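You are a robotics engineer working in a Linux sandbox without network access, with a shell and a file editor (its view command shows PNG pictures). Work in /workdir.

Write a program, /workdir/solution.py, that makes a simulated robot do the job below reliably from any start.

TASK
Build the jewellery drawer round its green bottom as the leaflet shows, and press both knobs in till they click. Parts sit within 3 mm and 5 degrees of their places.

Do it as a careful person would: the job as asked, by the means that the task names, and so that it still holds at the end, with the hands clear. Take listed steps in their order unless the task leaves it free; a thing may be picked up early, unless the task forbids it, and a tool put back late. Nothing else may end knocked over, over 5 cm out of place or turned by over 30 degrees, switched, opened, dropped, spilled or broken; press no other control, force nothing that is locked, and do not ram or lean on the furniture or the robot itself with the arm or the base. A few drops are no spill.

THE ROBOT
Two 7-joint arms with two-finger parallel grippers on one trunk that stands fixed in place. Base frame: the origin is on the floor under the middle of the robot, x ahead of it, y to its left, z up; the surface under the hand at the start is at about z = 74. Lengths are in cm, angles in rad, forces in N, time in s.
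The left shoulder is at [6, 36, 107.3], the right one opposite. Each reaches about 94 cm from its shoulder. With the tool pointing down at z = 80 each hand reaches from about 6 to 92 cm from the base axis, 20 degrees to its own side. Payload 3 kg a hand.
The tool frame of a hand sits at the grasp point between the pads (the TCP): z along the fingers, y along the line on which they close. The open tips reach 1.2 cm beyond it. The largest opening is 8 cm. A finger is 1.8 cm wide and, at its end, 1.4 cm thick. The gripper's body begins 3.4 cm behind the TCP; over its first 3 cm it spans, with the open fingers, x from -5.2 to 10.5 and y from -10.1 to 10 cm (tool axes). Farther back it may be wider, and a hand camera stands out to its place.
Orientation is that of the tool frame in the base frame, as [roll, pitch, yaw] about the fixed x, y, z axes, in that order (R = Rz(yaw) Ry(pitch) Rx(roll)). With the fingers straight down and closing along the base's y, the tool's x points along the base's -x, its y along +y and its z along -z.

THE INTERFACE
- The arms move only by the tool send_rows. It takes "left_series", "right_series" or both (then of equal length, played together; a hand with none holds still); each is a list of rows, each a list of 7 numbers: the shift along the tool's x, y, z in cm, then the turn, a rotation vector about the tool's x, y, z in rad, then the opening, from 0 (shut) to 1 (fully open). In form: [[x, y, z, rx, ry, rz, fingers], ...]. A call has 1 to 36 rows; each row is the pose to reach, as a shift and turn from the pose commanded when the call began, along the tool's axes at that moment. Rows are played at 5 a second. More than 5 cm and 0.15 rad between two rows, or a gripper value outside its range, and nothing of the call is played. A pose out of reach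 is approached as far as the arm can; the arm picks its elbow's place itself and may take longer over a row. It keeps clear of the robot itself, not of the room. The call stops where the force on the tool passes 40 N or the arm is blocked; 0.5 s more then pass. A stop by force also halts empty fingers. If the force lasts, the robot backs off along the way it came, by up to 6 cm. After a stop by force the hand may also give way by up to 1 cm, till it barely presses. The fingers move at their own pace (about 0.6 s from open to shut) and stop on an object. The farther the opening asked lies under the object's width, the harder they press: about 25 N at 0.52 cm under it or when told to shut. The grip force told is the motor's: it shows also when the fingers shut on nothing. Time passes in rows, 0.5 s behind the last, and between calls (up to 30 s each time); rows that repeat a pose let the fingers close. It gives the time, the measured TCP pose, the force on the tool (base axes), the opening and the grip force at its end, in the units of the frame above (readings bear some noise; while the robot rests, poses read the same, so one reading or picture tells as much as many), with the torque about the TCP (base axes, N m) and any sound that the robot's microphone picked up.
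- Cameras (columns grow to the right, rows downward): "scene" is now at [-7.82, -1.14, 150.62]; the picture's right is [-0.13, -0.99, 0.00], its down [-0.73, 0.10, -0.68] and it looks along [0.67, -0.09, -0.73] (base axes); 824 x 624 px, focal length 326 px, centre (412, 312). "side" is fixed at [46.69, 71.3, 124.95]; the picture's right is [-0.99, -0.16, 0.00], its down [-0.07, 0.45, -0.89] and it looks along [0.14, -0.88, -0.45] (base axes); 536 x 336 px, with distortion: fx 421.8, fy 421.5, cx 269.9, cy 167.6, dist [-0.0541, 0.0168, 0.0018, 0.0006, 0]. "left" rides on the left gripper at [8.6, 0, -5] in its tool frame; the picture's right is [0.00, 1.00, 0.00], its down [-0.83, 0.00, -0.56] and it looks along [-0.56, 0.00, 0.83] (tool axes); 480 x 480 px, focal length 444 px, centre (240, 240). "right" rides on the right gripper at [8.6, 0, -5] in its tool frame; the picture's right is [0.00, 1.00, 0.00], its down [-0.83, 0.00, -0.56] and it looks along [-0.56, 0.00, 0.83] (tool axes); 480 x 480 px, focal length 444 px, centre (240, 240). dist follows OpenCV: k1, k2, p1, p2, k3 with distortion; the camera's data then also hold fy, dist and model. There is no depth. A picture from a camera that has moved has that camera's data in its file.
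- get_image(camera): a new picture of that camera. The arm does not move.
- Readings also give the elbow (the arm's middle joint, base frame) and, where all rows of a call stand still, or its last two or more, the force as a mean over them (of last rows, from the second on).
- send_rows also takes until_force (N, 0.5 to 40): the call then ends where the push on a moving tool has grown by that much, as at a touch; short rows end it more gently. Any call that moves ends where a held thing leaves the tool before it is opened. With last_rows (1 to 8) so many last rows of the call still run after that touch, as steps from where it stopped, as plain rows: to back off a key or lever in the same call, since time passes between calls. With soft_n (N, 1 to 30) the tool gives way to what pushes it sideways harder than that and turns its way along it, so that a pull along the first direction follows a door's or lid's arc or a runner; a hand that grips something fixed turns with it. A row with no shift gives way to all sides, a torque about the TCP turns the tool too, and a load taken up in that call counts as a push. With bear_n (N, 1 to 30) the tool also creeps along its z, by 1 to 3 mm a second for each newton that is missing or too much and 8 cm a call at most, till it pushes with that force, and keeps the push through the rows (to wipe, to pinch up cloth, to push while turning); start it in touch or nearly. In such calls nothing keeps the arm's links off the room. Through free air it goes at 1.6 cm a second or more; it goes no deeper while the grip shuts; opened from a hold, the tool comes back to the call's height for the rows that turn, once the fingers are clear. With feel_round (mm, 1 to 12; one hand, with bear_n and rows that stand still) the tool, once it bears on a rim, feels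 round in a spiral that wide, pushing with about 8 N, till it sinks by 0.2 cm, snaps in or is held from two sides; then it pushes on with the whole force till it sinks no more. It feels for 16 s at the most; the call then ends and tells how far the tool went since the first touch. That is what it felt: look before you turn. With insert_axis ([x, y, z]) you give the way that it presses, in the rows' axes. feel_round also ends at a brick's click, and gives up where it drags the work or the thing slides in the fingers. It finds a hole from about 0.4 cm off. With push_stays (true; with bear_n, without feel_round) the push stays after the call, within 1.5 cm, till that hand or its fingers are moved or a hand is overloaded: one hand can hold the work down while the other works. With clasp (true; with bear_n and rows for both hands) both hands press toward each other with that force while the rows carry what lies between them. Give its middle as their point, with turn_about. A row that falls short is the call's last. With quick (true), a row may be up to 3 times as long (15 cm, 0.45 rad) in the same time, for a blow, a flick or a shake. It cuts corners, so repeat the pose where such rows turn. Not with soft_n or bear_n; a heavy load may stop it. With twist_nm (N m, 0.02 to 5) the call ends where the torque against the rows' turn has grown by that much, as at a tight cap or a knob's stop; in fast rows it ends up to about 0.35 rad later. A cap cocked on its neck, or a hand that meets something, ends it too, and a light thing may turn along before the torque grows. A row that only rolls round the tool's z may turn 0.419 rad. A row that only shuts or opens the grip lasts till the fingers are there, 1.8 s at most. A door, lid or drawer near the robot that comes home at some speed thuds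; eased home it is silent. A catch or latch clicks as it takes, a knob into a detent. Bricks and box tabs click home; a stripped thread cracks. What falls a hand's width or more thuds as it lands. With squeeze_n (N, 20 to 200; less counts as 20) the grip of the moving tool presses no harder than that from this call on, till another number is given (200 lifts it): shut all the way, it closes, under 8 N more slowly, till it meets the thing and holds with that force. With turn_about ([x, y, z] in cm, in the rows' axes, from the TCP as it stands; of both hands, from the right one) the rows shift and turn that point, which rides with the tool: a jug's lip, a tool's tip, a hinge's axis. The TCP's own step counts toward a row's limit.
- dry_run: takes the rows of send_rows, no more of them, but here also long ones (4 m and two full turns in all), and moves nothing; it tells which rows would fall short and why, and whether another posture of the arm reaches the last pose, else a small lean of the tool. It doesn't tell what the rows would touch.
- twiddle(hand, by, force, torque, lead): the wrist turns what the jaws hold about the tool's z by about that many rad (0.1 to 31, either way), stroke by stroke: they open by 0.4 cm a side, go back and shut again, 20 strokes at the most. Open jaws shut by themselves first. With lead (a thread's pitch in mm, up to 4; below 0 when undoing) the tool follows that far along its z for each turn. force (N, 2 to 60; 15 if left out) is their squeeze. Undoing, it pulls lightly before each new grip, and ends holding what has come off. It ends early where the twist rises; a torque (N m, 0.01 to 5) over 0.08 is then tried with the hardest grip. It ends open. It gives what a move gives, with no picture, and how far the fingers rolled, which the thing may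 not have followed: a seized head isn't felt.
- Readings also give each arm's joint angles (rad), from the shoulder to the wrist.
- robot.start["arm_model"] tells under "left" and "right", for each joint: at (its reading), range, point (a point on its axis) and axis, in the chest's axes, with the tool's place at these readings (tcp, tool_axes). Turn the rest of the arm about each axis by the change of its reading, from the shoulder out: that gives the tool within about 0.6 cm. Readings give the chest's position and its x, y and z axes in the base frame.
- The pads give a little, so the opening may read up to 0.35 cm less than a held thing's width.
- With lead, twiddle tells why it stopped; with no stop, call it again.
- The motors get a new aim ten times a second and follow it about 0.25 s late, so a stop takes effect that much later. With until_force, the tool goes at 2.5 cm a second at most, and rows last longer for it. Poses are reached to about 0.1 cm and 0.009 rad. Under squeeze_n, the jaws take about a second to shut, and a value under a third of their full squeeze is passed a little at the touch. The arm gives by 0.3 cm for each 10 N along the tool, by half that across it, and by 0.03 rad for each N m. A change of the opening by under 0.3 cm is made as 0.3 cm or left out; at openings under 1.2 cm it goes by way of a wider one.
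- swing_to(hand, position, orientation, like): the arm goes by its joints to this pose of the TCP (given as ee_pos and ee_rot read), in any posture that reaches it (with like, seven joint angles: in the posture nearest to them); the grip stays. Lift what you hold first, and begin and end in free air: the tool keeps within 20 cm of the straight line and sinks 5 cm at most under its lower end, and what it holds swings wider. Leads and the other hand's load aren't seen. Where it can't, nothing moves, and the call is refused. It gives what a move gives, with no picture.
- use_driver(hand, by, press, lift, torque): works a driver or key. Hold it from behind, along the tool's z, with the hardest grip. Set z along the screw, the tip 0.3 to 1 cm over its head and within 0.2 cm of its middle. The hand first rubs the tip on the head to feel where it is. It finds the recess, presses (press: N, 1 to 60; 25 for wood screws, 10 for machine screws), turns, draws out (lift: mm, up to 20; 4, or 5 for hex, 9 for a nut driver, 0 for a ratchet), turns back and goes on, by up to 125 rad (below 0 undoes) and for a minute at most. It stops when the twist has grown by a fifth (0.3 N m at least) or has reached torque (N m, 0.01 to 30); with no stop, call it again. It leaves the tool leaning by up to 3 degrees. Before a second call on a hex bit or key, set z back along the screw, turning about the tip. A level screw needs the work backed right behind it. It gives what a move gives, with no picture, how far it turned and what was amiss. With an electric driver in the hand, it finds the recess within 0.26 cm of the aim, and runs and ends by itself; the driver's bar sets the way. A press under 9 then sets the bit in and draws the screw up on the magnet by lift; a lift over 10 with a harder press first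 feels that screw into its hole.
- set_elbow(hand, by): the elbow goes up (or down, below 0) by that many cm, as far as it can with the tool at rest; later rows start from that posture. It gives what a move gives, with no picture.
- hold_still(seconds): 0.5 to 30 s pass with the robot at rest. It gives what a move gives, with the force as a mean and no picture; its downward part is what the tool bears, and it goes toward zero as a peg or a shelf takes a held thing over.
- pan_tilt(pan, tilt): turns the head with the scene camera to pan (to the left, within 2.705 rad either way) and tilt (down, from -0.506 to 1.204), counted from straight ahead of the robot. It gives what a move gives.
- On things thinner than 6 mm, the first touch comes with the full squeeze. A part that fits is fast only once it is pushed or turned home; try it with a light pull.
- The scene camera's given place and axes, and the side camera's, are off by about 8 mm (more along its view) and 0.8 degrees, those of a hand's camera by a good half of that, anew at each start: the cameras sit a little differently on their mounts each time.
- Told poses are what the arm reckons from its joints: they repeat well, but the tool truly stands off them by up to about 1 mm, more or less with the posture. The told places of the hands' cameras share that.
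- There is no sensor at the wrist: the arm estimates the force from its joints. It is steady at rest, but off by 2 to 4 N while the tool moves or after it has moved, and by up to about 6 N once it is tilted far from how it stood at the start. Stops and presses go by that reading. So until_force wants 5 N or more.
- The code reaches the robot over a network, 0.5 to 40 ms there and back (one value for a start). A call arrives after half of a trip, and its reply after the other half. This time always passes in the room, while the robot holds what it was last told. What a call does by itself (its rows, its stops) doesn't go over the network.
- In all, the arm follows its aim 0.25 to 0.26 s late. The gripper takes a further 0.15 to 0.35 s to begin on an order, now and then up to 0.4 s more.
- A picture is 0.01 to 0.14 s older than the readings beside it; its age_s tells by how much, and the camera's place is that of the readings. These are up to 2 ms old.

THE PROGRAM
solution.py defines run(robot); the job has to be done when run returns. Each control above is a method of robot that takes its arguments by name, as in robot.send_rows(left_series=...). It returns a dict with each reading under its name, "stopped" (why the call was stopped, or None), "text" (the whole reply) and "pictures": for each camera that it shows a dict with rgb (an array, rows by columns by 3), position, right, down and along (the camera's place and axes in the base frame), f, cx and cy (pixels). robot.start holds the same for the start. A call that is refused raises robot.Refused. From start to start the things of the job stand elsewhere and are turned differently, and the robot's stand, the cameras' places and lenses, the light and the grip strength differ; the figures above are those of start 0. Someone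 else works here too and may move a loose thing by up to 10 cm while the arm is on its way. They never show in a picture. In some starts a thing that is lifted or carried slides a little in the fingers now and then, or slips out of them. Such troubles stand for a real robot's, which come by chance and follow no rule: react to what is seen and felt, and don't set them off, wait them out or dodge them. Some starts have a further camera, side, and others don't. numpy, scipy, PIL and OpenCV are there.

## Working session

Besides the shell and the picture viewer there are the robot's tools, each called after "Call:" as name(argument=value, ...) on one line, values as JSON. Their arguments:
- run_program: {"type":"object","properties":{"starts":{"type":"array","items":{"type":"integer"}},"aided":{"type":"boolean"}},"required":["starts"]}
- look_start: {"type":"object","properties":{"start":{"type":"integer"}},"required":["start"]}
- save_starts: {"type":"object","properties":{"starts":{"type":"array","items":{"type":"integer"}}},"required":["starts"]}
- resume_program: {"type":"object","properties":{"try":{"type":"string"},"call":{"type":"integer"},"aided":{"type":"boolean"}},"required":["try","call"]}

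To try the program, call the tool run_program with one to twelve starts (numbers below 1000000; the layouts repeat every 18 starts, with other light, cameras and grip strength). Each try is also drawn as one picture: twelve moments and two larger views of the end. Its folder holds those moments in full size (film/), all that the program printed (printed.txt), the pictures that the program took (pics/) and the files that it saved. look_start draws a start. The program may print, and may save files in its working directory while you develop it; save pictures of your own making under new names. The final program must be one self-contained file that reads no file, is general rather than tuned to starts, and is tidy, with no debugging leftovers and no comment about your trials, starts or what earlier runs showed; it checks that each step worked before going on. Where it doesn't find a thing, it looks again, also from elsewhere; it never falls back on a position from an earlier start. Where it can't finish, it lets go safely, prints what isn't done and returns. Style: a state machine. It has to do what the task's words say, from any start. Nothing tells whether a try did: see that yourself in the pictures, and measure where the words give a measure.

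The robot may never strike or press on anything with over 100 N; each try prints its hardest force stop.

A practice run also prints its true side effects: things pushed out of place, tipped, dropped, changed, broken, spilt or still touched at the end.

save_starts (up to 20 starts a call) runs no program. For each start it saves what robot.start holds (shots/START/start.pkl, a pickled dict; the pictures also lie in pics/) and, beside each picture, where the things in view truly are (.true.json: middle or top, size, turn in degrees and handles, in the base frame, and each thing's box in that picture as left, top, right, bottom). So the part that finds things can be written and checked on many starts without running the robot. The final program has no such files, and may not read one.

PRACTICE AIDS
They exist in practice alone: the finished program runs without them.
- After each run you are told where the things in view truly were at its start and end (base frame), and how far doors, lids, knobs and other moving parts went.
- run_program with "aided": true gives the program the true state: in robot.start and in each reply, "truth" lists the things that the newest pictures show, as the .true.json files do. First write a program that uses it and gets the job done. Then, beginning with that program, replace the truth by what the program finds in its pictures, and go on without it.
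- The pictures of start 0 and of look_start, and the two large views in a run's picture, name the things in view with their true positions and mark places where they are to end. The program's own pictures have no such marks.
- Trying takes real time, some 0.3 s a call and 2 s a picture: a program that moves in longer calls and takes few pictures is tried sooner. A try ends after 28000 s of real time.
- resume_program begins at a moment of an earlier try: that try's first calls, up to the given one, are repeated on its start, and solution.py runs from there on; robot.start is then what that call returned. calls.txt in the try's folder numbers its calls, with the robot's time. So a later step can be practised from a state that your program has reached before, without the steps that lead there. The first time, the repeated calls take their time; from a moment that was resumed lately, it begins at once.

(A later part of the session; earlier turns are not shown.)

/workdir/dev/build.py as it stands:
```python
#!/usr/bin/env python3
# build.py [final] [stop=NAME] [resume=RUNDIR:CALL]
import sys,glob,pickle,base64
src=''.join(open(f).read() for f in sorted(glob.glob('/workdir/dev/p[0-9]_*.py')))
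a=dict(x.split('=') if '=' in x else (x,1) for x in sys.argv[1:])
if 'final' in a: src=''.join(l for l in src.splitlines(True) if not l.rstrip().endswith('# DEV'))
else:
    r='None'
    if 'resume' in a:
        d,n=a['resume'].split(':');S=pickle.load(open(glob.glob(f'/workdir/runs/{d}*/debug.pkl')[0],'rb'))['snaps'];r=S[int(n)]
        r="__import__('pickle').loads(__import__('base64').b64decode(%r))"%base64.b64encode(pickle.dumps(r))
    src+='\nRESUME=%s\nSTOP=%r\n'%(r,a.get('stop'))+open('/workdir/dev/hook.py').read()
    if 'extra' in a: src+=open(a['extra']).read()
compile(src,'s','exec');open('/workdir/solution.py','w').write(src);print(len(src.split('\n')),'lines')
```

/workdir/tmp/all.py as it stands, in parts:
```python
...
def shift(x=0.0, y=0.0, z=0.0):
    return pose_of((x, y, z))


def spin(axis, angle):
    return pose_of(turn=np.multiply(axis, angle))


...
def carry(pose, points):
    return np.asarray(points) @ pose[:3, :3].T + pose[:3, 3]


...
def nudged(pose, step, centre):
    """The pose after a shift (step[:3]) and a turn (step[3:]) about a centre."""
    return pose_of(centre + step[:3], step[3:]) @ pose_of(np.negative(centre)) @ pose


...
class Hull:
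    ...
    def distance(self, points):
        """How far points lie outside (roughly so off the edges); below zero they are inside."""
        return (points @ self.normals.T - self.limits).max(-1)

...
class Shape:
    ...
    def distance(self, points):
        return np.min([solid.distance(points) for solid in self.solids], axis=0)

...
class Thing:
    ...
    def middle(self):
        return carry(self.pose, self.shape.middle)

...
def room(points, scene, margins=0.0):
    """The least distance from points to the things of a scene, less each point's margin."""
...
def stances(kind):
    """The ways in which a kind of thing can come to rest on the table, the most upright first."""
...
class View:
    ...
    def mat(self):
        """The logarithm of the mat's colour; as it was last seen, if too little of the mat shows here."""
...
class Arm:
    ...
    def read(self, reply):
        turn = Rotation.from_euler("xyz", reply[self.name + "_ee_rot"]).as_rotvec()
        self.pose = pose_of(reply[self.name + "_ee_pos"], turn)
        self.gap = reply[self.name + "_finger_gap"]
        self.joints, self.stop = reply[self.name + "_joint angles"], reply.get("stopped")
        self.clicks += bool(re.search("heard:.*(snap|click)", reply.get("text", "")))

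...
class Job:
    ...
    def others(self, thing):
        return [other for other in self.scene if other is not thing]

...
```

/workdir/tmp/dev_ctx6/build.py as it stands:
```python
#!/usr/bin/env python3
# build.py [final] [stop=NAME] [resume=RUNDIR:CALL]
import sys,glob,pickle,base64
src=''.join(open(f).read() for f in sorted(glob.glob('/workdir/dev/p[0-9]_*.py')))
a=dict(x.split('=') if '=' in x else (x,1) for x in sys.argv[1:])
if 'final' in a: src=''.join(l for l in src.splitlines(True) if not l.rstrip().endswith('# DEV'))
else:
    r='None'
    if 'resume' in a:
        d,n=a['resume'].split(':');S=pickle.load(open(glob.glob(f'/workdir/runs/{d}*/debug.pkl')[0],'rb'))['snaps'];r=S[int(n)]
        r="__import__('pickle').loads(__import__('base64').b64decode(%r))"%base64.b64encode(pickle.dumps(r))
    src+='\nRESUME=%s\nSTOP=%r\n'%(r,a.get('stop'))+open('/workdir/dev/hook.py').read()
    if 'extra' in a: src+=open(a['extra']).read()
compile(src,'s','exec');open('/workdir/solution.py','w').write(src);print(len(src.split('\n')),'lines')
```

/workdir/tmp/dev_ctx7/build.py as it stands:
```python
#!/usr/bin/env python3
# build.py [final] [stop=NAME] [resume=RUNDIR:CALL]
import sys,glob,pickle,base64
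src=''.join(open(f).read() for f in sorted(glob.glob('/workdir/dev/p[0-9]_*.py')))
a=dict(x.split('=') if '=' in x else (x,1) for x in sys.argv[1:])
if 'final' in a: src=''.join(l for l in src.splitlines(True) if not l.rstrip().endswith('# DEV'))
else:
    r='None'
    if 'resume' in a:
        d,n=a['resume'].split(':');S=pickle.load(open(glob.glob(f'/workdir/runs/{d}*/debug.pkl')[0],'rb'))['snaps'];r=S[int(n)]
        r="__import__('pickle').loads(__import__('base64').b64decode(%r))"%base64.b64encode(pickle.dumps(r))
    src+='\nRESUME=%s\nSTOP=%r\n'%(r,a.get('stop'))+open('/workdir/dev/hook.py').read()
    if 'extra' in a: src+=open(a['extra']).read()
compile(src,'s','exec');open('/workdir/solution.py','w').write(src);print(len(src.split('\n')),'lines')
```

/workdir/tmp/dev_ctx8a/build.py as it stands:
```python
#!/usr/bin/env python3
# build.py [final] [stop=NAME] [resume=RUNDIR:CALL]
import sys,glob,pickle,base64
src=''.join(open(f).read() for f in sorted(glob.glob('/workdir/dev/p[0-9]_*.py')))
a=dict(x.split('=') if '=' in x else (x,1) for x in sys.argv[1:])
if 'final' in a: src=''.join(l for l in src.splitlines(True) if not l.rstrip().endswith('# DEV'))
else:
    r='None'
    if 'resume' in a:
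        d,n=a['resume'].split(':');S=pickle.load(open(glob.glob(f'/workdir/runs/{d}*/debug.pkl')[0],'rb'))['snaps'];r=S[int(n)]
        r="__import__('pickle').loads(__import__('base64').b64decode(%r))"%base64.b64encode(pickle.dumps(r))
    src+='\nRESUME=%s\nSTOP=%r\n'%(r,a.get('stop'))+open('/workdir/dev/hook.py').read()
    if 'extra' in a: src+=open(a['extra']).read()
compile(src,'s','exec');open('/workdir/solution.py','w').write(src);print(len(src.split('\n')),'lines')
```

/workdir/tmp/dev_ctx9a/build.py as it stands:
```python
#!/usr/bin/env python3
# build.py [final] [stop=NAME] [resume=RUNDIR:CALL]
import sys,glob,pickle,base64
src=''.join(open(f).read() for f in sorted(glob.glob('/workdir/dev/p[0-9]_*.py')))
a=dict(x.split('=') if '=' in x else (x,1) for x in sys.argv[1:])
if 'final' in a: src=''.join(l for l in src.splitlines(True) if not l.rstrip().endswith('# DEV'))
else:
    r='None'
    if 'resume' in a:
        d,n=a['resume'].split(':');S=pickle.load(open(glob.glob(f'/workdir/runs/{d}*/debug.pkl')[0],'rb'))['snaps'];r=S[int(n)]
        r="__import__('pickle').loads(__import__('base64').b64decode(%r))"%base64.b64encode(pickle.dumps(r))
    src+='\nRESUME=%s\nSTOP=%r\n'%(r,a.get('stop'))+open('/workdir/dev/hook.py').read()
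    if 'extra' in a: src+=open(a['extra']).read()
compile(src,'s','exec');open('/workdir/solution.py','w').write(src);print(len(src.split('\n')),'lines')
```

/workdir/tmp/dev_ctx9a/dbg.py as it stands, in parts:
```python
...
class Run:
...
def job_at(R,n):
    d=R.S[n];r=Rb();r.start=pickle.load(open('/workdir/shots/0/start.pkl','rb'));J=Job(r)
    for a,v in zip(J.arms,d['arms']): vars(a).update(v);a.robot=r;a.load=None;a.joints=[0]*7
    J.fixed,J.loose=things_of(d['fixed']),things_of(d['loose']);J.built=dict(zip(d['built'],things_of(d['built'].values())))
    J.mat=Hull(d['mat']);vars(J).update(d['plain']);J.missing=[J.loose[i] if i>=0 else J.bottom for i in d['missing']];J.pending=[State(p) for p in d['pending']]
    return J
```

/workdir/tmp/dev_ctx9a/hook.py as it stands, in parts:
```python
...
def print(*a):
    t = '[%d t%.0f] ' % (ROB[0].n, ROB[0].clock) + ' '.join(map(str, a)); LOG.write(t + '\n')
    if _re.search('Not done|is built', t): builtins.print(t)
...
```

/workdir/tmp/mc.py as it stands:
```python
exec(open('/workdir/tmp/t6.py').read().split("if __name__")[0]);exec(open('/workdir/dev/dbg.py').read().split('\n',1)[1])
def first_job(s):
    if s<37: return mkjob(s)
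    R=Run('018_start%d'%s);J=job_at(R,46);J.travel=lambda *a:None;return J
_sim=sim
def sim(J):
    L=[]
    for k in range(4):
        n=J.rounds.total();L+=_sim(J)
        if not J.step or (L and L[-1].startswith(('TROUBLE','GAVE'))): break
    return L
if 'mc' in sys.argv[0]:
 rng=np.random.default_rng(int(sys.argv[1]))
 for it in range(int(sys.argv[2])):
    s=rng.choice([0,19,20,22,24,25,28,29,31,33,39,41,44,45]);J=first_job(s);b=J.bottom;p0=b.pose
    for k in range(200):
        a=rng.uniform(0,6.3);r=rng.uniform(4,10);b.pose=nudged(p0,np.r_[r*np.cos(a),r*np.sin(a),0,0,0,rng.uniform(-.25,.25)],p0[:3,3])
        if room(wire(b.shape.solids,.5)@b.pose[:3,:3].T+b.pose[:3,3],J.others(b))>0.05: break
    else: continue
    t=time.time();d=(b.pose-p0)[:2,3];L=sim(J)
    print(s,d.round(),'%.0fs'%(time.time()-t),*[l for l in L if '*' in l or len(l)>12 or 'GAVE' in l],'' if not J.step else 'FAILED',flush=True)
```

```bash
cd /workdir && export OMP_NUM_THREADS=1 OPENBLAS_NUM_THREADS=1 && cat > tmp/nz.py <<'E'
exec(open('/workdir/tmp/mc.py').read().split("if 'mc' in")[0])
import os
rng=np.random.default_rng(int(sys.argv[1]))
_tele=tele
def tele(J):
    m=J.move;th=m.thing
    if th.kind in('roll','cover','knob','pull','pillow') and rng.random()<0.12:
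        st=stances(th.kind);p0=th.pose
        for k in range(100):
            a=rng.uniform(0,6.3);r=rng.uniform(3,10);s=st[0] if rng.random()<.6 else st[rng.integers(len(st))]
            th.pose=shift(*(carry(p0,th.shape.middle)[:2]+r*np.array([np.cos(a),np.sin(a)])))@spin(Z,rng.uniform(0,6.3))@s
            if room(th.skin,J.others(th))>0.05 and J.mat.distance(th.middle)<2: return '~'+th.kind
        th.pose=p0
    o=_tele(J)
    if not m.seat.anchors and not m.seat.offer:
        th.pose=nudged(th.pose,np.r_[rng.normal(0,.15,2),0,0,0,rng.normal(0,.02)],th.middle);th.stopovers.append(th.middle[:2])
    return o
runs=[os.path.basename(d) for d in sorted(glob.glob('/workdir/runs/02[356]_*')) if os.path.exists(d+'/debug.pkl') and 'start69' not in d]
t0=time.time()
while time.time()-t0<float(sys.argv[2]):
    run=rng.choice(runs);R=Run(run);J=job_at(R,min(R.S));J.travel=lambda *a:None
    t=time.time();L=sim(J);worst=J.rounds.most_common(1)[0]
    print(run,'%.0fs'%(time.time()-t),worst,*(L if worst[1]>7 or J.step else []),'' if not J.step else 'FAILED',flush=True)
E
(python3 tmp/nz.py 1 520 > tmp/o1.txt 2>&1 &  python3 tmp/nz.py 2 520 > tmp/o2.txt 2>&1; wait); cat tmp/o1.txt tmp/o2.txt | wc -l;  cat tmp/o1.txt tmp/o2.txt | awk 'length>60' | cut -c1-520
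```

```text
183
026_start73 9s ('front knob', 9) R*cover SITE [-2. -3.] -92->-89 (1) Rface Lleft s Lright Lend Llong d Lshort Lshort Lroll ~roll Rroll Rroll Rpillow Rcover ~cover L*cover Lcover R+knob23 ~knob R*knob14 ~knob R+knob49 ~knob R*knob14 R+knob49 Rknob R*knob R+knob49 Rknob Lpull ~pull ~pull L*pull19 ~pull Lpull 
023_start51 4s ('face', 2) ~knob TROUBLE the site cannot be cleared FAILED
023_start62 14s ('front knob', 8) L*knob SITE [-5.  0.] -114->-90 (3) Lface Lleft s Lright Rend Llong d Lshort Lshort Rroll Rroll Rroll R*pillow14 Rpillow Rcover Rcover ~knob ~knob ~knob R*knob29 ~knob R*knob14 R+knob29 Rknob L*knob14 R+knob49 Rknob Rpull ~pull R*pull14 Lpull17 
026_start78 5s ('face', 2) SITE [-3.  3.] -80->-90 (1) Lface Lleft s Lright Rend Rlong d Lshort Lshort ~roll Rroll Rroll Rroll ~pillow TROUBLE no way FAILED
026_start80 9s ('back knob', 8) L*knob SITE [-5.  0.] -114->-90 (3) Lface Lleft s Lright Rend Llong d Lshort Lshort Rroll Rroll Rroll R*pillow14 Rpillow ~cover Rcover Rcover R+knob49 Rknob R*knob7s R+knob37 ~knob R+knob37 ~knob ~knob R+knob49 Rknob Rpull Rpull 
023_start52 7s ('back knob', 9) R*knob SITE [ 1. -1.] -89->-89 (1) Rface Rleft s Rright Rend Rlong d Lshort Lshort Lroll Rroll Rroll Rpillow Rcover Rcover R+knob37 Rknob R*knob R+knob37 ~knob R*knob14 R+knob49 ~knob R*knob R+knob29 Rknob Rpull Rpull 
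025_start65 5s ('front knob', 8) R*knob14 SITE [-2.  1.] -95->-95 (1) Rface26 Lleft s Lright Rend Rlong d Lshort Lshort Rroll Rroll Rroll Rpillow Rcover Rcover R+knob37 ~knob R+knob49 ~knob R*knob ~knob R+knob49 Rknob R*knobs R+knob49 Rknob Rpull Lpull 
```

```bash
cd /workdir && python3 dev/build.py && wc -l solution.py && df -h /workdir | tail -1 && du -sh runs
```

```text
2577 lines
2576 solution.py
/dev/vda        252G  5.5G   76G   7% /
4.0G	runs
```

Call:
run_program(starts=[82,83,84,85,86,87,88,89,90,92,96,98], aided=true)

```text
start 82: the program ran to its end; ended at 975 s after 759 calls; force stops 0; side effects: none; picture: runs/027_start82/film.png
truly, at the start (base frame, cm): lined drawer bottom middle [71.6, 6.3, 74.2], turned 88.0 degrees; drawer face middle [50.5, -1.4, 76.5], turned -94.0 degrees; drawer end middle [46.2, 3.0, 76.8], turned -90.0 degrees; drawer side middle [68.3, 24.5, 76.8], turned -90.0 degrees; short divider middle [68.3, 33.0, 75.6], turned -90.0 degrees; drawer side middle [68.3, 20.0, 76.8], turned -90.0 degrees; short divider middle [68.3, 28.8, 75.6], turned -90.0 degrees; long divider middle [55.8, 27.5, 75.6], turned -90.0 degrees; ring roll middle [54.6, -23.3, 75.4], turned 128.0 degrees; ring roll middle [75.3, -10.6, 75.4], turned -167.0 degrees; ring roll middle [86.0, -19.6, 75.4], turned -88.0 degrees; watch pillow middle [71.7, -25.2, 75.8], turned 160.0 degrees; small cover middle [60.7, -14.8, 74.5], turned 117.0 degrees; drawer pull middle [48.0, 22.8, 76.1], turned -5.0 degrees; small cover middle [45.9, -30.3, 74.5], turned 7.0 degrees; drawer pull middle [44.9, 31.8, 76.1], turned 135.0 degrees
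truly, at the end (base frame, cm): lined drawer bottom middle [65.0, 2.2, 74.2], turned 90.0 degrees; drawer face middle [58.3, 2.2, 76.5], turned -90.0 degrees; drawer end middle [71.5, 2.2, 76.5], turned -90.0 degrees; drawer side middle [65.8, 12.0, 76.5], turned -90.0 degrees; short divider middle [65.1, -1.0, 75.7], turned -90.0 degrees; drawer side middle [65.7, -7.7, 76.5], turned -90.0 degrees; long divider middle [65.1, 2.2, 75.7], turned -90.0 degrees; ring roll middle [62.0, 8.6, 75.9], turned 90.0 degrees; ring roll middle [63.9, 8.6, 75.9], turned -90.0 degrees; ring roll middle [60.1, 8.6, 75.9], turned -90.0 degrees; watch pillow middle [61.9, -4.3, 76.3], turned 90.0 degrees; small cover middle [61.9, 2.3, 76.9], turned 90.0 degrees; drawer pull middle [56.9, 8.0, 76.9], turned -90.0 degrees; small cover middle [68.1, 2.3, 76.9], turned 90.0 degrees; drawer pull middle [56.9, -3.6, 76.9], turned -90.0 degrees; ebony knob middle [68.1, 2.3, 77.8], turned -105.0 degrees
[759 t975] The drawer is built and both knobs have clicked.

start 83: the program ran to its end; ended at 1096 s after 838 calls; force stops 1, the hardest at 40 N; side effects: none; picture: runs/027_start83/film.png
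truly, at the start (base frame, cm): lined drawer bottom middle [67.9, -2.1, 74.2], turned -95.0 degrees; drawer face middle [53.8, -2.0, 76.5], turned 100.0 degrees; drawer end middle [46.2, -2.0, 76.8], turned -90.0 degrees; drawer side middle [68.3, 19.5, 76.8], turned -90.0 degrees; short divider middle [68.3, 28.0, 75.6], turned -90.0 degrees; drawer side middle [68.3, 15.0, 76.8], turned -90.0 degrees; short divider middle [68.3, 23.8, 75.6], turned -90.0 degrees; long divider middle [55.8, 22.5, 75.6], turned -90.0 degrees; ring roll middle [64.7, -16.9, 75.4], turned -24.0 degrees; ring roll middle [78.4, -27.9, 75.4], turned -12.0 degrees; ring roll middle [45.4, -31.7, 75.4], turned -142.0 degrees; watch pillow middle [76.2, -35.4, 75.8], turned 152.0 degrees; small cover middle [48.0, -19.5, 74.5], turned -152.0 degrees; drawer pull middle [45.8, 21.4, 76.1], turned -170.0 degrees; small cover middle [53.7, -29.1, 74.5], turned -112.0 degrees; drawer pull middle [50.1, 30.5, 76.1], turned 46.0 degrees
truly, at the end (base frame, cm): lined drawer bottom middle [66.4, -1.4, 74.2], turned -97.0 degrees; drawer face middle [59.7, -0.6, 76.5], turned -97.0 degrees; drawer end middle [72.8, -2.0, 76.5], turned -97.0 degrees; drawer side middle [68.3, 8.3, 76.5], turned -96.0 degrees; short divider middle [66.0, -4.5, 75.7], turned -96.0 degrees; drawer side middle [66.0, -11.2, 76.5], turned -97.0 degrees; short divider middle [66.8, 1.9, 75.7], turned -96.0 degrees; long divider middle [66.4, -1.3, 75.7], turned -97.0 degrees; ring roll middle [65.9, 5.2, 75.9], turned 83.0 degrees; ring roll middle [64.1, 5.4, 75.9], turned 84.0 degrees; ring roll middle [62.2, 5.6, 75.9], turned -96.0 degrees; watch pillow middle [62.5, -7.4, 76.3], turned 83.0 degrees; small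 cover middle [63.3, -1.0, 76.9], turned -97.0 degrees; drawer pull middle [59.1, 5.3, 76.9], turned -97.0 degrees; small cover middle [69.5, -1.6, 76.9], turned -97.0 degrees; drawer pull middle [57.7, -6.2, 76.9], turned -97.0 degrees
[838 t1096] The drawer is built and both knobs have clicked.

start 84: the program ran to its end; ended at 1111 s after 857 calls; force stops 0; side effects: none; picture: runs/027_start84/film.png
truly, at the start (base frame, cm): lined drawer bottom middle [69.1, 6.2, 74.2], turned -89.0 degrees; drawer face middle [52.0, 0.4, 76.5], turned -86.0 degrees; drawer end middle [46.2, 3.0, 76.8], turned -90.0 degrees; drawer side middle [68.3, 24.5, 76.8], turned -90.0 degrees; short divider middle [68.3, 33.0, 75.6], turned -90.0 degrees; drawer side middle [68.3, 20.0, 76.8], turned -90.0 degrees; short divider middle [68.3, 28.8, 75.6], turned -90.0 degrees; long divider middle [55.8, 27.5, 75.6], turned -90.0 degrees; ring roll middle [52.5, -14.2, 75.4], turned -5.0 degrees; ring roll middle [44.0, -22.8, 75.4], turned 121.0 degrees; ring roll middle [70.4, -11.4, 75.4], turned -103.0 degrees; watch pillow middle [44.6, -13.8, 75.8], turned -175.0 degrees; small cover middle [52.9, -22.6, 74.5], turned 23.0 degrees; drawer pull middle [41.5, 32.8, 76.1], turned -19.0 degrees; small cover middle [53.4, -34.1, 74.5], turned 141.0 degrees; drawer pull middle [56.2, 13.6, 76.1], turned -30.0 degrees
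truly, at the end (base frame, cm): lined drawer bottom middle [64.1, 2.7, 74.2], turned -89.0 degrees; drawer face middle [57.5, 2.6, 76.5], turned -89.0 degrees; drawer end middle [70.6, 2.9, 76.5], turned -89.0 degrees; drawer side middle [64.7, 12.6, 76.5], turned -88.0 degrees; short divider middle [64.2, -0.4, 75.7], turned -88.0 degrees; drawer side middle [65.1, -7.1, 76.5], turned -89.0 degrees; short divider middle [64.1, 6.0, 75.7], turned -88.0 degrees; long divider middle [64.2, 2.8, 75.7], turned -89.0 degrees; ring roll middle [60.9, 9.1, 75.9], turned 91.0 degrees; ring roll middle [59.1, 9.1, 75.9], turned 92.0 degrees; ring roll middle [62.8, 9.2, 75.9], turned -88.0 degrees; watch pillow middle [61.1, -3.8, 76.3], turned 91.0 degrees; small cover middle [61.1, 2.7, 76.9], turned 91.0 degrees; drawer pull middle [56.2, -3.2, 76.9], turned -89.0 degrees; small cover middle [67.2, 2.8, 76.9], turned 91.0 degrees; drawer pull middle [55.9, 8.4, 76.9], turned -89.0 degrees
[857 t1111] The drawer is built and both knobs have clicked.

start 85: the program ran to its end; ended at 1126 s after 881 calls; force stops 0; side effects: none; picture: runs/027_start85/film.png
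truly, at the start (base frame, cm): lined drawer bottom middle [62.7, -15.2, 74.2], turned -96.0 degrees; drawer face middle [48.4, -11.7, 76.5], turned -106.0 degrees; drawer end middle [41.2, -7.0, 76.8], turned -90.0 degrees; drawer side middle [63.3, 14.5, 76.8], turned -90.0 degrees; short divider middle [63.3, 23.0, 75.6], turned -90.0 degrees; drawer side middle [63.3, 10.0, 76.8], turned -90.0 degrees; short divider middle [63.3, 18.8, 75.6], turned -90.0 degrees; long divider middle [50.8, 17.5, 75.6], turned -90.0 degrees; ring roll middle [63.9, -41.8, 75.4], turned -167.0 degrees; ring roll middle [74.5, -36.8, 75.4], turned 141.0 degrees; ring roll middle [64.2, -34.3, 75.4], turned -174.0 degrees; watch pillow middle [49.7, -38.8, 75.8], turned -16.0 degrees; small cover middle [39.0, -30.4, 74.5], turned 114.0 degrees; drawer pull middle [45.2, 11.9, 76.1], turned -124.0 degrees; small cover middle [39.4, -40.6, 74.5], turned -73.0 degrees; drawer pull middle [67.5, 3.4, 76.1], turned -124.0 degrees
truly, at the end (base frame, cm): lined drawer bottom middle [58.9, -10.3, 74.2], turned -93.0 degrees; drawer face middle [52.3, -9.9, 76.5], turned -93.0 degrees; drawer end middle [65.4, -10.6, 76.5], turned -93.0 degrees; drawer side middle [60.3, -0.5, 76.5], turned -93.0 degrees; short divider middle [58.9, -13.5, 75.7], turned -93.0 degrees; drawer side middle [59.2, -20.1, 76.5], turned -93.0 degrees; short divider middle [59.3, -7.1, 75.7], turned -93.0 degrees; long divider middle [59.1, -10.3, 75.7], turned -93.0 degrees; ring roll middle [54.4, -3.6, 75.9], turned -93.0 degrees; ring roll middle [56.3, -3.7, 75.9], turned 87.0 degrees; ring roll middle [58.1, -3.8, 75.9], turned -93.0 degrees; watch pillow middle [55.5, -16.5, 76.3], turned -93.0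 degrees; small cover middle [56.0, -10.1, 76.9], turned 87.0 degrees; drawer pull middle [51.2, -4.0, 76.9], turned -93.0 degrees; small cover middle [62.2, -10.5, 76.9], turned -93.0 degrees; drawer pull middle [50.6, -15.6, 76.9], turned -93.0 degrees
[881 t1126] The drawer is built and both knobs have clicked.

start 86: the program ran to its end; ended at 1285 s after 1015 calls; force stops 0; side effects: none; picture: runs/027_start86/film.png
truly, at the start (base frame, cm): lined drawer bottom middle [64.6, -4.6, 74.2], turned -94.0 degrees; drawer face middle [50.9, -1.9, 76.5], turned -93.0 degrees; drawer end middle [41.2, -2.0, 76.8], turned -90.0 degrees; drawer side middle [63.3, 19.5, 76.8], turned -90.0 degrees; short divider middle [63.3, 28.0, 75.6], turned -90.0 degrees; drawer side middle [63.3, 15.0, 76.8], turned -90.0 degrees; short divider middle [63.3, 23.8, 75.6], turned -90.0 degrees; long divider middle [50.8, 22.5, 75.6], turned -90.0 degrees; ring roll middle [62.9, -26.6, 75.4], turned -91.0 degrees; ring roll middle [83.0, -31.8, 75.4], turned -73.0 degrees; ring roll middle [64.0, -33.9, 75.4], turned -176.0 degrees; watch pillow middle [43.7, -24.8, 75.8], turned -1.0 degrees; small cover middle [53.6, -19.9, 74.5], turned -96.0 degrees; drawer pull middle [45.7, 26.9, 76.1], turned -47.0 degrees; small cover middle [42.8, -35.1, 74.5], turned 70.0 degrees; drawer pull middle [45.1, 13.4, 76.1], turned 88.0 degrees
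truly, at the end (base frame, cm): lined drawer bottom middle [60.9, 0.7, 74.2], turned -94.0 degrees; drawer face middle [54.2, 1.1, 76.5], turned -94.0 degrees; drawer end middle [67.4, 0.4, 76.5], turned -94.0 degrees; drawer side middle [62.3, 10.5, 76.5], turned -93.0 degrees; short divider middle [60.8, -2.5, 75.7], turned -93.0 degrees; drawer side middle [61.0, -9.1, 76.5], turned -94.0 degrees; short divider middle [61.2, 4.0, 75.7], turned -93.0 degrees; long divider middle [61.0, 0.8, 75.7], turned -94.0 degrees; ring roll middle [60.1, 7.3, 75.9], turned -94.0 degrees; ring roll middle [56.4, 7.5, 75.9], turned -94.0 degrees; ring roll middle [58.3, 7.4, 75.9], turned -94.0 degrees; watch pillow middle [57.4, -5.5, 76.3], turned 86.0 degrees; small cover middle [57.8, 1.0, 76.9], turned -94.0 degrees; drawer pull middle [52.5, -4.6, 76.9], turned -94.0 degrees; small cover middle [64.1, 0.6, 76.9], turned 86.0 degrees; drawer pull middle [53.3, 7.0, 76.9], turned -94.0 degrees
[1015 t1285] The drawer is built and both knobs have clicked.

start 87: the program ran to its end; ended at 1132 s after 887 calls; force stops 0; side effects: none; picture: runs/027_start87/film.png
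truly, at the start (base frame, cm): lined drawer bottom middle [65.8, -10.1, 74.2], turned -91.0 degrees; drawer face middle [53.9, -13.3, 76.5], turned -79.0 degrees; drawer end middle [46.2, -12.0, 76.8], turned -90.0 degrees; drawer side middle [68.3, 9.5, 76.8], turned -90.0 degrees; short divider middle [68.3, 18.0, 75.6], turned -90.0 degrees; drawer side middle [68.3, 5.0, 76.8], turned -90.0 degrees; short divider middle [68.3, 13.8, 75.6], turned -90.0 degrees; long divider middle [55.8, 12.5, 75.6], turned -90.0 degrees; ring roll middle [40.9, -16.8, 75.4], turned 94.0 degrees; ring roll middle [67.5, -27.6, 75.4], turned 133.0 degrees; ring roll middle [90.3, -44.8, 75.4], turned 151.0 degrees; watch pillow middle [80.6, -41.2, 75.8], turned 32.0 degrees; small cover middle [44.7, -30.6, 74.5], turned -19.0 degrees; drawer pull middle [50.6, 1.0, 76.1], turned 156.0 degrees; small cover middle [48.5, -41.1, 74.5], turned -63.0 degrees; drawer pull middle [45.7, -24.0, 76.1], turned 109.0 degrees
truly, at the end (base frame, cm): lined drawer bottom middle [65.9, -10.4, 74.2], turned -91.0 degrees; drawer face middle [59.2, -10.4, 76.5], turned -91.0 degrees; drawer end middle [72.4, -10.5, 76.5], turned -91.0 degrees; drawer side middle [66.8, -0.6, 76.5], turned -91.0 degrees; short divider middle [66.0, -13.6, 75.7], turned -91.0 degrees; drawer side middle [66.5, -20.3, 76.5], turned -91.0 degrees; short divider middle [66.1, -7.2, 75.7], turned -91.0 degrees; long divider middle [66.0, -10.4, 75.7], turned -91.0 degrees; ring roll middle [62.9, -3.9, 75.9], turned 89.0 degrees; ring roll middle [64.8, -4.0, 75.9], turned 89.0 degrees; ring roll middle [61.1, -3.9, 75.9], turned 89.0 degrees; watch pillow middle [62.7, -16.8, 76.3], turned 89.0 degrees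; small cover middle [62.9, -10.4, 76.9], turned -91.0 degrees; drawer pull middle [57.9, -4.5, 76.9], turned -91.0 degrees; small cover middle [69.2, -10.4, 76.9], turned -91.0 degrees; drawer pull middle [57.8, -16.1, 76.9], turned -91.0 degrees
[887 t1132] The drawer is built and both knobs have clicked.

start 88: the program ran to its end; ended at 1136 s after 901 calls; force stops 0; side effects: none; picture: runs/027_start88/film.png
truly, at the start (base frame, cm): lined drawer bottom middle [60.1, -10.1, 74.2], turned -89.0 degrees; drawer face middle [50.9, -8.9, 76.5], turned -87.0 degrees; drawer end middle [41.2, -7.0, 76.8], turned -90.0 degrees; drawer side middle [63.3, 14.5, 76.8], turned -90.0 degrees; short divider middle [63.3, 23.0, 75.6], turned -90.0 degrees; drawer side middle [63.3, 10.0, 76.8], turned -90.0 degrees; short divider middle [63.3, 18.8, 75.6], turned -90.0 degrees; long divider middle [50.8, 17.5, 75.6], turned -90.0 degrees; ring roll middle [53.4, -24.7, 75.4], turned 147.0 degrees; ring roll middle [45.4, -17.8, 75.4], turned 103.0 degrees; ring roll middle [73.3, -39.7, 75.4], turned 124.0 degrees; watch pillow middle [66.3, -28.4, 75.8], turned -146.0 degrees; small cover middle [40.7, -39.2, 74.5], turned 108.0 degrees; drawer pull middle [41.7, 12.4, 76.1], turned 159.0 degrees; small cover middle [44.0, -26.9, 74.5], turned -18.0 degrees; drawer pull middle [68.3, 3.7, 76.1], turned 146.0 degrees
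truly, at the end (base frame, cm): lined drawer bottom middle [60.9, -11.2, 74.2], turned -93.0 degrees; drawer face middle [54.2, -10.8, 76.5], turned -93.0 degrees; drawer end middle [67.6, -11.2, 76.5], turned -92.0 degrees; drawer side middle [62.2, -1.2, 76.5], turned -91.0 degrees; short divider middle [60.8, -14.3, 75.7], turned -92.0 degrees; drawer side middle [61.1, -21.3, 76.5], turned -95.0 degrees; short divider middle [61.2, -7.8, 75.7], turned -91.0 degrees; long divider middle [61.0, -11.0, 75.7], turned -93.0 degrees; ring roll middle [58.2, -4.5, 75.9], turned 87.0 degrees; ring roll middle [60.0, -4.6, 75.9], turned 87.0 degrees; ring roll middle [56.3, -4.5, 75.9], turned 88.0 degrees; watch pillow middle [57.4, -17.4, 76.3], turned -93.0 degrees; small cover middle [64.1, -11.2, 76.9], turned 87.0 degrees; drawer pull middle [52.5, -16.6, 76.9], turned -93.0 degrees; small cover middle [57.8, -11.0, 76.9], turned -93.0 degrees; drawer pull middle [53.2, -5.0, 76.9], turned -93.0 degrees
[901 t1136] The drawer is built and both knobs have clicked.

start 89: the program ran to its end; ended at 1002 s after 779 calls; force stops 0; side effects: none; picture: runs/027_start89/film.png
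truly, at the start (base frame, cm): lined drawer bottom middle [68.2, 4.7, 74.2], turned 101.0 degrees; drawer face middle [52.2, 2.2, 76.5], turned -94.0 degrees; drawer end middle [46.2, 3.0, 76.8], turned -90.0 degrees; drawer side middle [68.3, 24.5, 76.8], turned -90.0 degrees; short divider middle [68.3, 33.0, 75.6], turned -90.0 degrees; drawer side middle [68.3, 20.0, 76.8], turned -90.0 degrees; short divider middle [68.3, 28.8, 75.6], turned -90.0 degrees; long divider middle [55.8, 27.5, 75.6], turned -90.0 degrees; ring roll middle [72.9, -32.3, 75.4], turned 14.0 degrees; ring roll middle [81.1, -26.9, 75.4], turned -72.0 degrees; ring roll middle [72.1, -14.7, 75.4], turned -155.0 degrees; watch pillow middle [70.0, -24.8, 75.8], turned -154.0 degrees; small cover middle [60.2, -15.6, 74.5], turned 28.0 degrees; drawer pull middle [46.7, 36.3, 76.1], turned 141.0 degrees; small cover middle [48.7, -15.7, 74.5], turned 73.0 degrees; drawer pull middle [43.2, 1.5, 76.1], turned -91.0 degrees
truly, at the end (base frame, cm): lined drawer bottom middle [65.3, 3.8, 74.2], turned 105.0 degrees; drawer face middle [58.9, 2.1, 76.5], turned -75.0 degrees; drawer end middle [71.6, 5.4, 76.5], turned -76.0 degrees; drawer side middle [63.6, 13.5, 76.5], turned -75.0 degrees; short divider middle [66.2, 0.7, 75.7], turned -75.0 degrees; drawer side middle [68.5, -5.5, 76.5], turned -75.0 degrees; short divider middle [64.6, 6.9, 75.7], turned -75.0 degrees; long divider middle [65.4, 3.8, 75.7], turned -76.0 degrees; ring roll middle [59.0, 8.8, 75.9], turned 105.0 degrees; ring roll middle [60.8, 9.3, 75.9], turned -75.0 degrees; ring roll middle [62.5, 9.7, 75.9], turned -75.0 degrees; watch pillow middle [63.9, -3.3, 76.3], turned 105.0 degrees; small cover middle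 [62.3, 3.0, 76.9], turned -76.0 degrees; drawer pull middle [59.0, -3.8, 76.9], turned -75.0 degrees; small cover middle [68.4, 4.5, 76.9], turned 105.0 degrees; drawer pull middle [56.1, 7.4, 76.9], turned -75.0 degrees
[779 t1002] The drawer is built and both knobs have clicked.

start 90: the program ran to its end; ended at 2493 s after 1990 calls; force stops 0; side effects: none; picture: runs/027_start90/film.png
truly, at the start (base frame, cm): lined drawer bottom middle [72.3, -22.3, 74.2], turned -21.0 degrees; drawer face middle [56.3, -11.4, 76.5], turned -96.0 degrees; drawer end middle [51.2, -12.0, 76.8], turned -90.0 degrees; drawer side middle [73.3, 9.5, 76.8], turned -90.0 degrees; short divider middle [73.3, 18.0, 75.6], turned -90.0 degrees; drawer side middle [73.3, 5.0, 76.8], turned -90.0 degrees; short divider middle [73.3, 13.8, 75.6], turned -90.0 degrees; long divider middle [60.8, 12.5, 75.6], turned -90.0 degrees; ring roll middle [49.5, -43.6, 75.4], turned 165.0 degrees; ring roll middle [57.0, -47.5, 75.4], turned -169.0 degrees; ring roll middle [73.6, -40.5, 75.4], turned -83.0 degrees; watch pillow middle [93.5, -38.8, 75.8], turned 7.0 degrees; small cover middle [52.1, -29.5, 74.5], turned -135.0 degrees; drawer pull middle [46.8, -4.2, 76.1], turned -120.0 degrees; small cover middle [57.3, -41.0, 74.5], turned -90.0 degrees; drawer pull middle [49.6, 3.9, 76.1], turned 64.0 degrees
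truly, at the end (base frame, cm): lined drawer bottom middle [65.4, -11.3, 74.2], turned -86.0 degrees; drawer face middle [58.7, -11.8, 76.5], turned -86.0 degrees; drawer end middle [71.8, -10.9, 76.5], turned -86.0 degrees; drawer side middle [65.5, -1.5, 76.5], turned -86.0 degrees; short divider middle [65.7, -14.5, 75.7], turned -86.0 degrees; drawer side middle [66.8, -21.1, 76.5], turned -86.0 degrees; short divider middle [65.3, -8.1, 75.7], turned -86.0 degrees; long divider middle [65.5, -11.3, 75.7], turned -86.0 degrees; ring roll middle [62.0, -5.1, 75.9], turned -86.0 degrees; ring roll middle [60.0, -5.3, 75.9], turned -85.0 degrees; ring roll middle [63.8, -5.0, 75.9], turned -86.0 degrees; watch pillow middle [62.8, -18.0, 76.3], turned 94.0 degrees; small cover middle [62.4, -11.5, 76.9], turned -86.0 degrees; drawer pull middle [46.8, -4.2, 76.1], turned -120.0 degrees; small cover middle [68.6, -11.1, 76.9], turned -86.0 degrees; drawer pull middle [49.6, 3.9, 76.1], turned 64.0 degrees
[1990 t2493] Not done: back knob, left pull, right pull

start 92: the program ran to its end; ended at 1045 s after 798 calls; force stops 0; side effects: none; picture: runs/027_start92/film.png
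truly, at the start (base frame, cm): lined drawer bottom middle [76.5, -1.7, 74.2], turned -92.0 degrees; drawer face middle [60.9, 0.3, 76.5], turned -87.0 degrees; drawer end middle [56.2, -2.0, 76.8], turned -90.0 degrees; drawer side middle [78.3, 19.5, 76.8], turned -90.0 degrees; short divider middle [78.3, 28.0, 75.6], turned -90.0 degrees; drawer side middle [78.3, 15.0, 76.8], turned -90.0 degrees; short divider middle [78.3, 23.8, 75.6], turned -90.0 degrees; long divider middle [65.8, 22.5, 75.6], turned -90.0 degrees; ring roll middle [83.7, -16.5, 75.4], turned 81.0 degrees; ring roll middle [55.5, -22.8, 75.4], turned -129.0 degrees; ring roll middle [65.9, -15.4, 75.4], turned 70.0 degrees; watch pillow middle [86.4, -35.9, 75.8], turned -13.0 degrees; small cover middle [65.6, -25.5, 74.5], turned -165.0 degrees; drawer pull middle [56.3, 13.4, 76.1], turned -166.0 degrees; small cover middle [77.3, -39.5, 74.5], turned 12.0 degrees; drawer pull middle [53.0, -14.2, 76.1], turned 3.0 degrees
truly, at the end (base frame, cm): lined drawer bottom middle [69.8, -1.0, 74.2], turned -95.0 degrees; drawer face middle [63.2, -0.3, 76.5], turned -96.0 degrees; drawer end middle [76.3, -1.5, 76.5], turned -96.0 degrees; drawer side middle [71.5, 8.8, 76.5], turned -95.0 degrees; short divider middle [69.6, -4.1, 75.7], turned -95.0 degrees; drawer side middle [69.6, -10.8, 76.5], turned -95.0 degrees; short divider middle [70.2, 2.3, 75.7], turned -95.0 degrees; long divider middle [69.9, -0.9, 75.7], turned -96.0 degrees; ring roll middle [67.4, 5.8, 75.9], turned 85.0 degrees; ring roll middle [65.5, 6.0, 75.9], turned -96.0 degrees; ring roll middle [69.3, 5.6, 75.9], turned 84.0 degrees; watch pillow middle [66.1, -7.1, 76.3], turned -96.0 degrees; small cover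 middle [66.7, -0.5, 76.9], turned -96.0 degrees; drawer pull middle [62.4, 5.6, 76.9], turned -96.0 degrees; small cover middle [73.0, -1.1, 76.9], turned 84.0 degrees; drawer pull middle [61.2, -5.9, 76.9], turned -96.0 degrees
[798 t1045] The drawer is built and both knobs have clicked.

start 96: the program ran to its end; ended at 729 s after 511 calls; force stops 0; side effects: none; picture: runs/027_start96/film.png
truly, at the start (base frame, cm): lined drawer bottom middle [67.0, -8.2, 74.2], turned -80.0 degrees; drawer face middle [56.0, -2.0, 76.5], turned -93.0 degrees; drawer end middle [51.2, -7.0, 76.8], turned -90.0 degrees; drawer side middle [73.3, 14.5, 76.8], turned -90.0 degrees; short divider middle [73.3, 23.0, 75.6], turned -90.0 degrees; drawer side middle [73.3, 10.0, 76.8], turned -90.0 degrees; short divider middle [73.3, 18.8, 75.6], turned -90.0 degrees; long divider middle [60.8, 17.5, 75.6], turned -90.0 degrees; ring roll middle [68.7, -26.9, 75.4], turned -147.0 degrees; ring roll middle [59.5, -32.9, 75.4], turned -18.0 degrees; ring roll middle [58.5, -25.7, 75.4], turned -90.0 degrees; watch pillow middle [89.3, -40.4, 75.8], turned 77.0 degrees; small cover middle [69.6, -43.2, 74.5], turned -58.0 degrees; drawer pull middle [47.1, 9.7, 76.1], turned 104.0 degrees; small cover middle [52.0, -42.4, 74.5], turned -63.0 degrees; drawer pull middle [79.9, 3.8, 76.1], turned 123.0 degrees
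truly, at the end (base frame, cm): lined drawer bottom middle [67.0, -8.2, 74.2], turned -80.0 degrees; drawer face middle [56.0, -2.0, 76.5], turned -93.0 degrees; drawer end middle [51.2, -7.0, 76.8], turned -90.0 degrees; drawer side middle [73.3, 14.5, 76.8], turned -90.0 degrees; short divider middle [73.3, 23.0, 75.6], turned -90.0 degrees; drawer side middle [73.3, 10.0, 76.8], turned -90.0 degrees; short divider middle [73.3, 18.8, 75.6], turned -90.0 degrees; long divider middle [60.8, 17.5, 75.6], turned -90.0 degrees; ring roll middle [68.7, -26.9, 75.4], turned -147.0 degrees; ring roll middle [59.5, -32.9, 75.4], turned -18.0 degrees; ring roll middle [58.5, -25.7, 75.4], turned -90.0 degrees; watch pillow middle [89.3, -40.4, 75.8], turned 77.0 degrees; small cover middle [69.6, -43.2, 74.5], turned -58.0 degrees; drawer pull middle [47.1, 9.7, 76.1], turned 104.0 degrees; small cover middle [52.0, -42.4, 74.5], turned -63.0 degrees; drawer pull middle [79.9, 3.8, 76.1], turned 123.0 degrees
[511 t729] Not done: face, left side, right side, end, long divider, left divider, right divider, back roll, middle roll, front roll, pillow, front cover, back cover, front knob, back knob, left pull, right pull

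start 98: the program ran to its end; ended at 1280 s after 973 calls; force stops 0; side effects: none; picture: runs/027_start98/film.png
truly, at the start (base frame, cm): lined drawer bottom middle [72.0, -1.2, 74.2], turned -114.0 degrees; drawer face middle [59.3, -3.3, 76.5], turned -90.0 degrees; drawer end middle [51.2, -2.0, 76.8], turned -90.0 degrees; drawer side middle [73.3, 19.5, 76.8], turned -90.0 degrees; short divider middle [73.3, 28.0, 75.6], turned -90.0 degrees; drawer side middle [73.3, 15.0, 76.8], turned -90.0 degrees; short divider middle [73.3, 23.8, 75.6], turned -90.0 degrees; long divider middle [60.8, 22.5, 75.6], turned -90.0 degrees; ring roll middle [70.0, -17.4, 75.4], turned -127.0 degrees; ring roll middle [77.3, -19.9, 75.4], turned 154.0 degrees; ring roll middle [76.5, -31.9, 75.4], turned 62.0 degrees; watch pillow middle [86.9, -33.4, 75.8], turned -129.0 degrees; small cover middle [54.3, -24.1, 74.5], turned -133.0 degrees; drawer pull middle [57.3, 14.8, 76.1], turned -53.0 degrees; small cover middle [55.4, -33.7, 74.5], turned 87.0 degrees; drawer pull middle [49.9, 11.7, 76.1], turned -129.0 degrees
truly, at the end (base frame, cm): lined drawer bottom middle [67.6, -1.7, 74.2], turned -89.0 degrees; drawer face middle [61.0, -1.8, 76.5], turned -89.0 degrees; drawer end middle [74.1, -1.6, 76.5], turned -89.0 degrees; drawer side middle [68.3, 8.1, 76.5], turned -89.0 degrees; short divider middle [67.8, -4.9, 75.7], turned -89.0 degrees; drawer side middle [68.5, -11.5, 76.5], turned -89.0 degrees; short divider middle [67.7, 1.5, 75.7], turned -89.0 degrees; long divider middle [67.7, -1.7, 75.7], turned -89.0 degrees; ring roll middle [66.4, 4.7, 75.9], turned -89.0 degrees; ring roll middle [64.6, 4.7, 75.9], turned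 -89.0 degrees; ring roll middle [62.7, 4.6, 75.9], turned -89.0 degrees; watch pillow middle [64.6, -8.2, 76.3], turned -89.0 degrees; small cover middle [64.6, -1.8, 76.9], turned -89.0 degrees; drawer pull middle [59.5, 4.0, 76.9], turned -89.0 degrees; small cover middle [70.8, -1.6, 76.9], turned 91.0 degrees; drawer pull middle [59.7, -7.6, 76.9], turned -89.0 degrees
[973 t1280] The drawer is built and both knobs have clicked.
```

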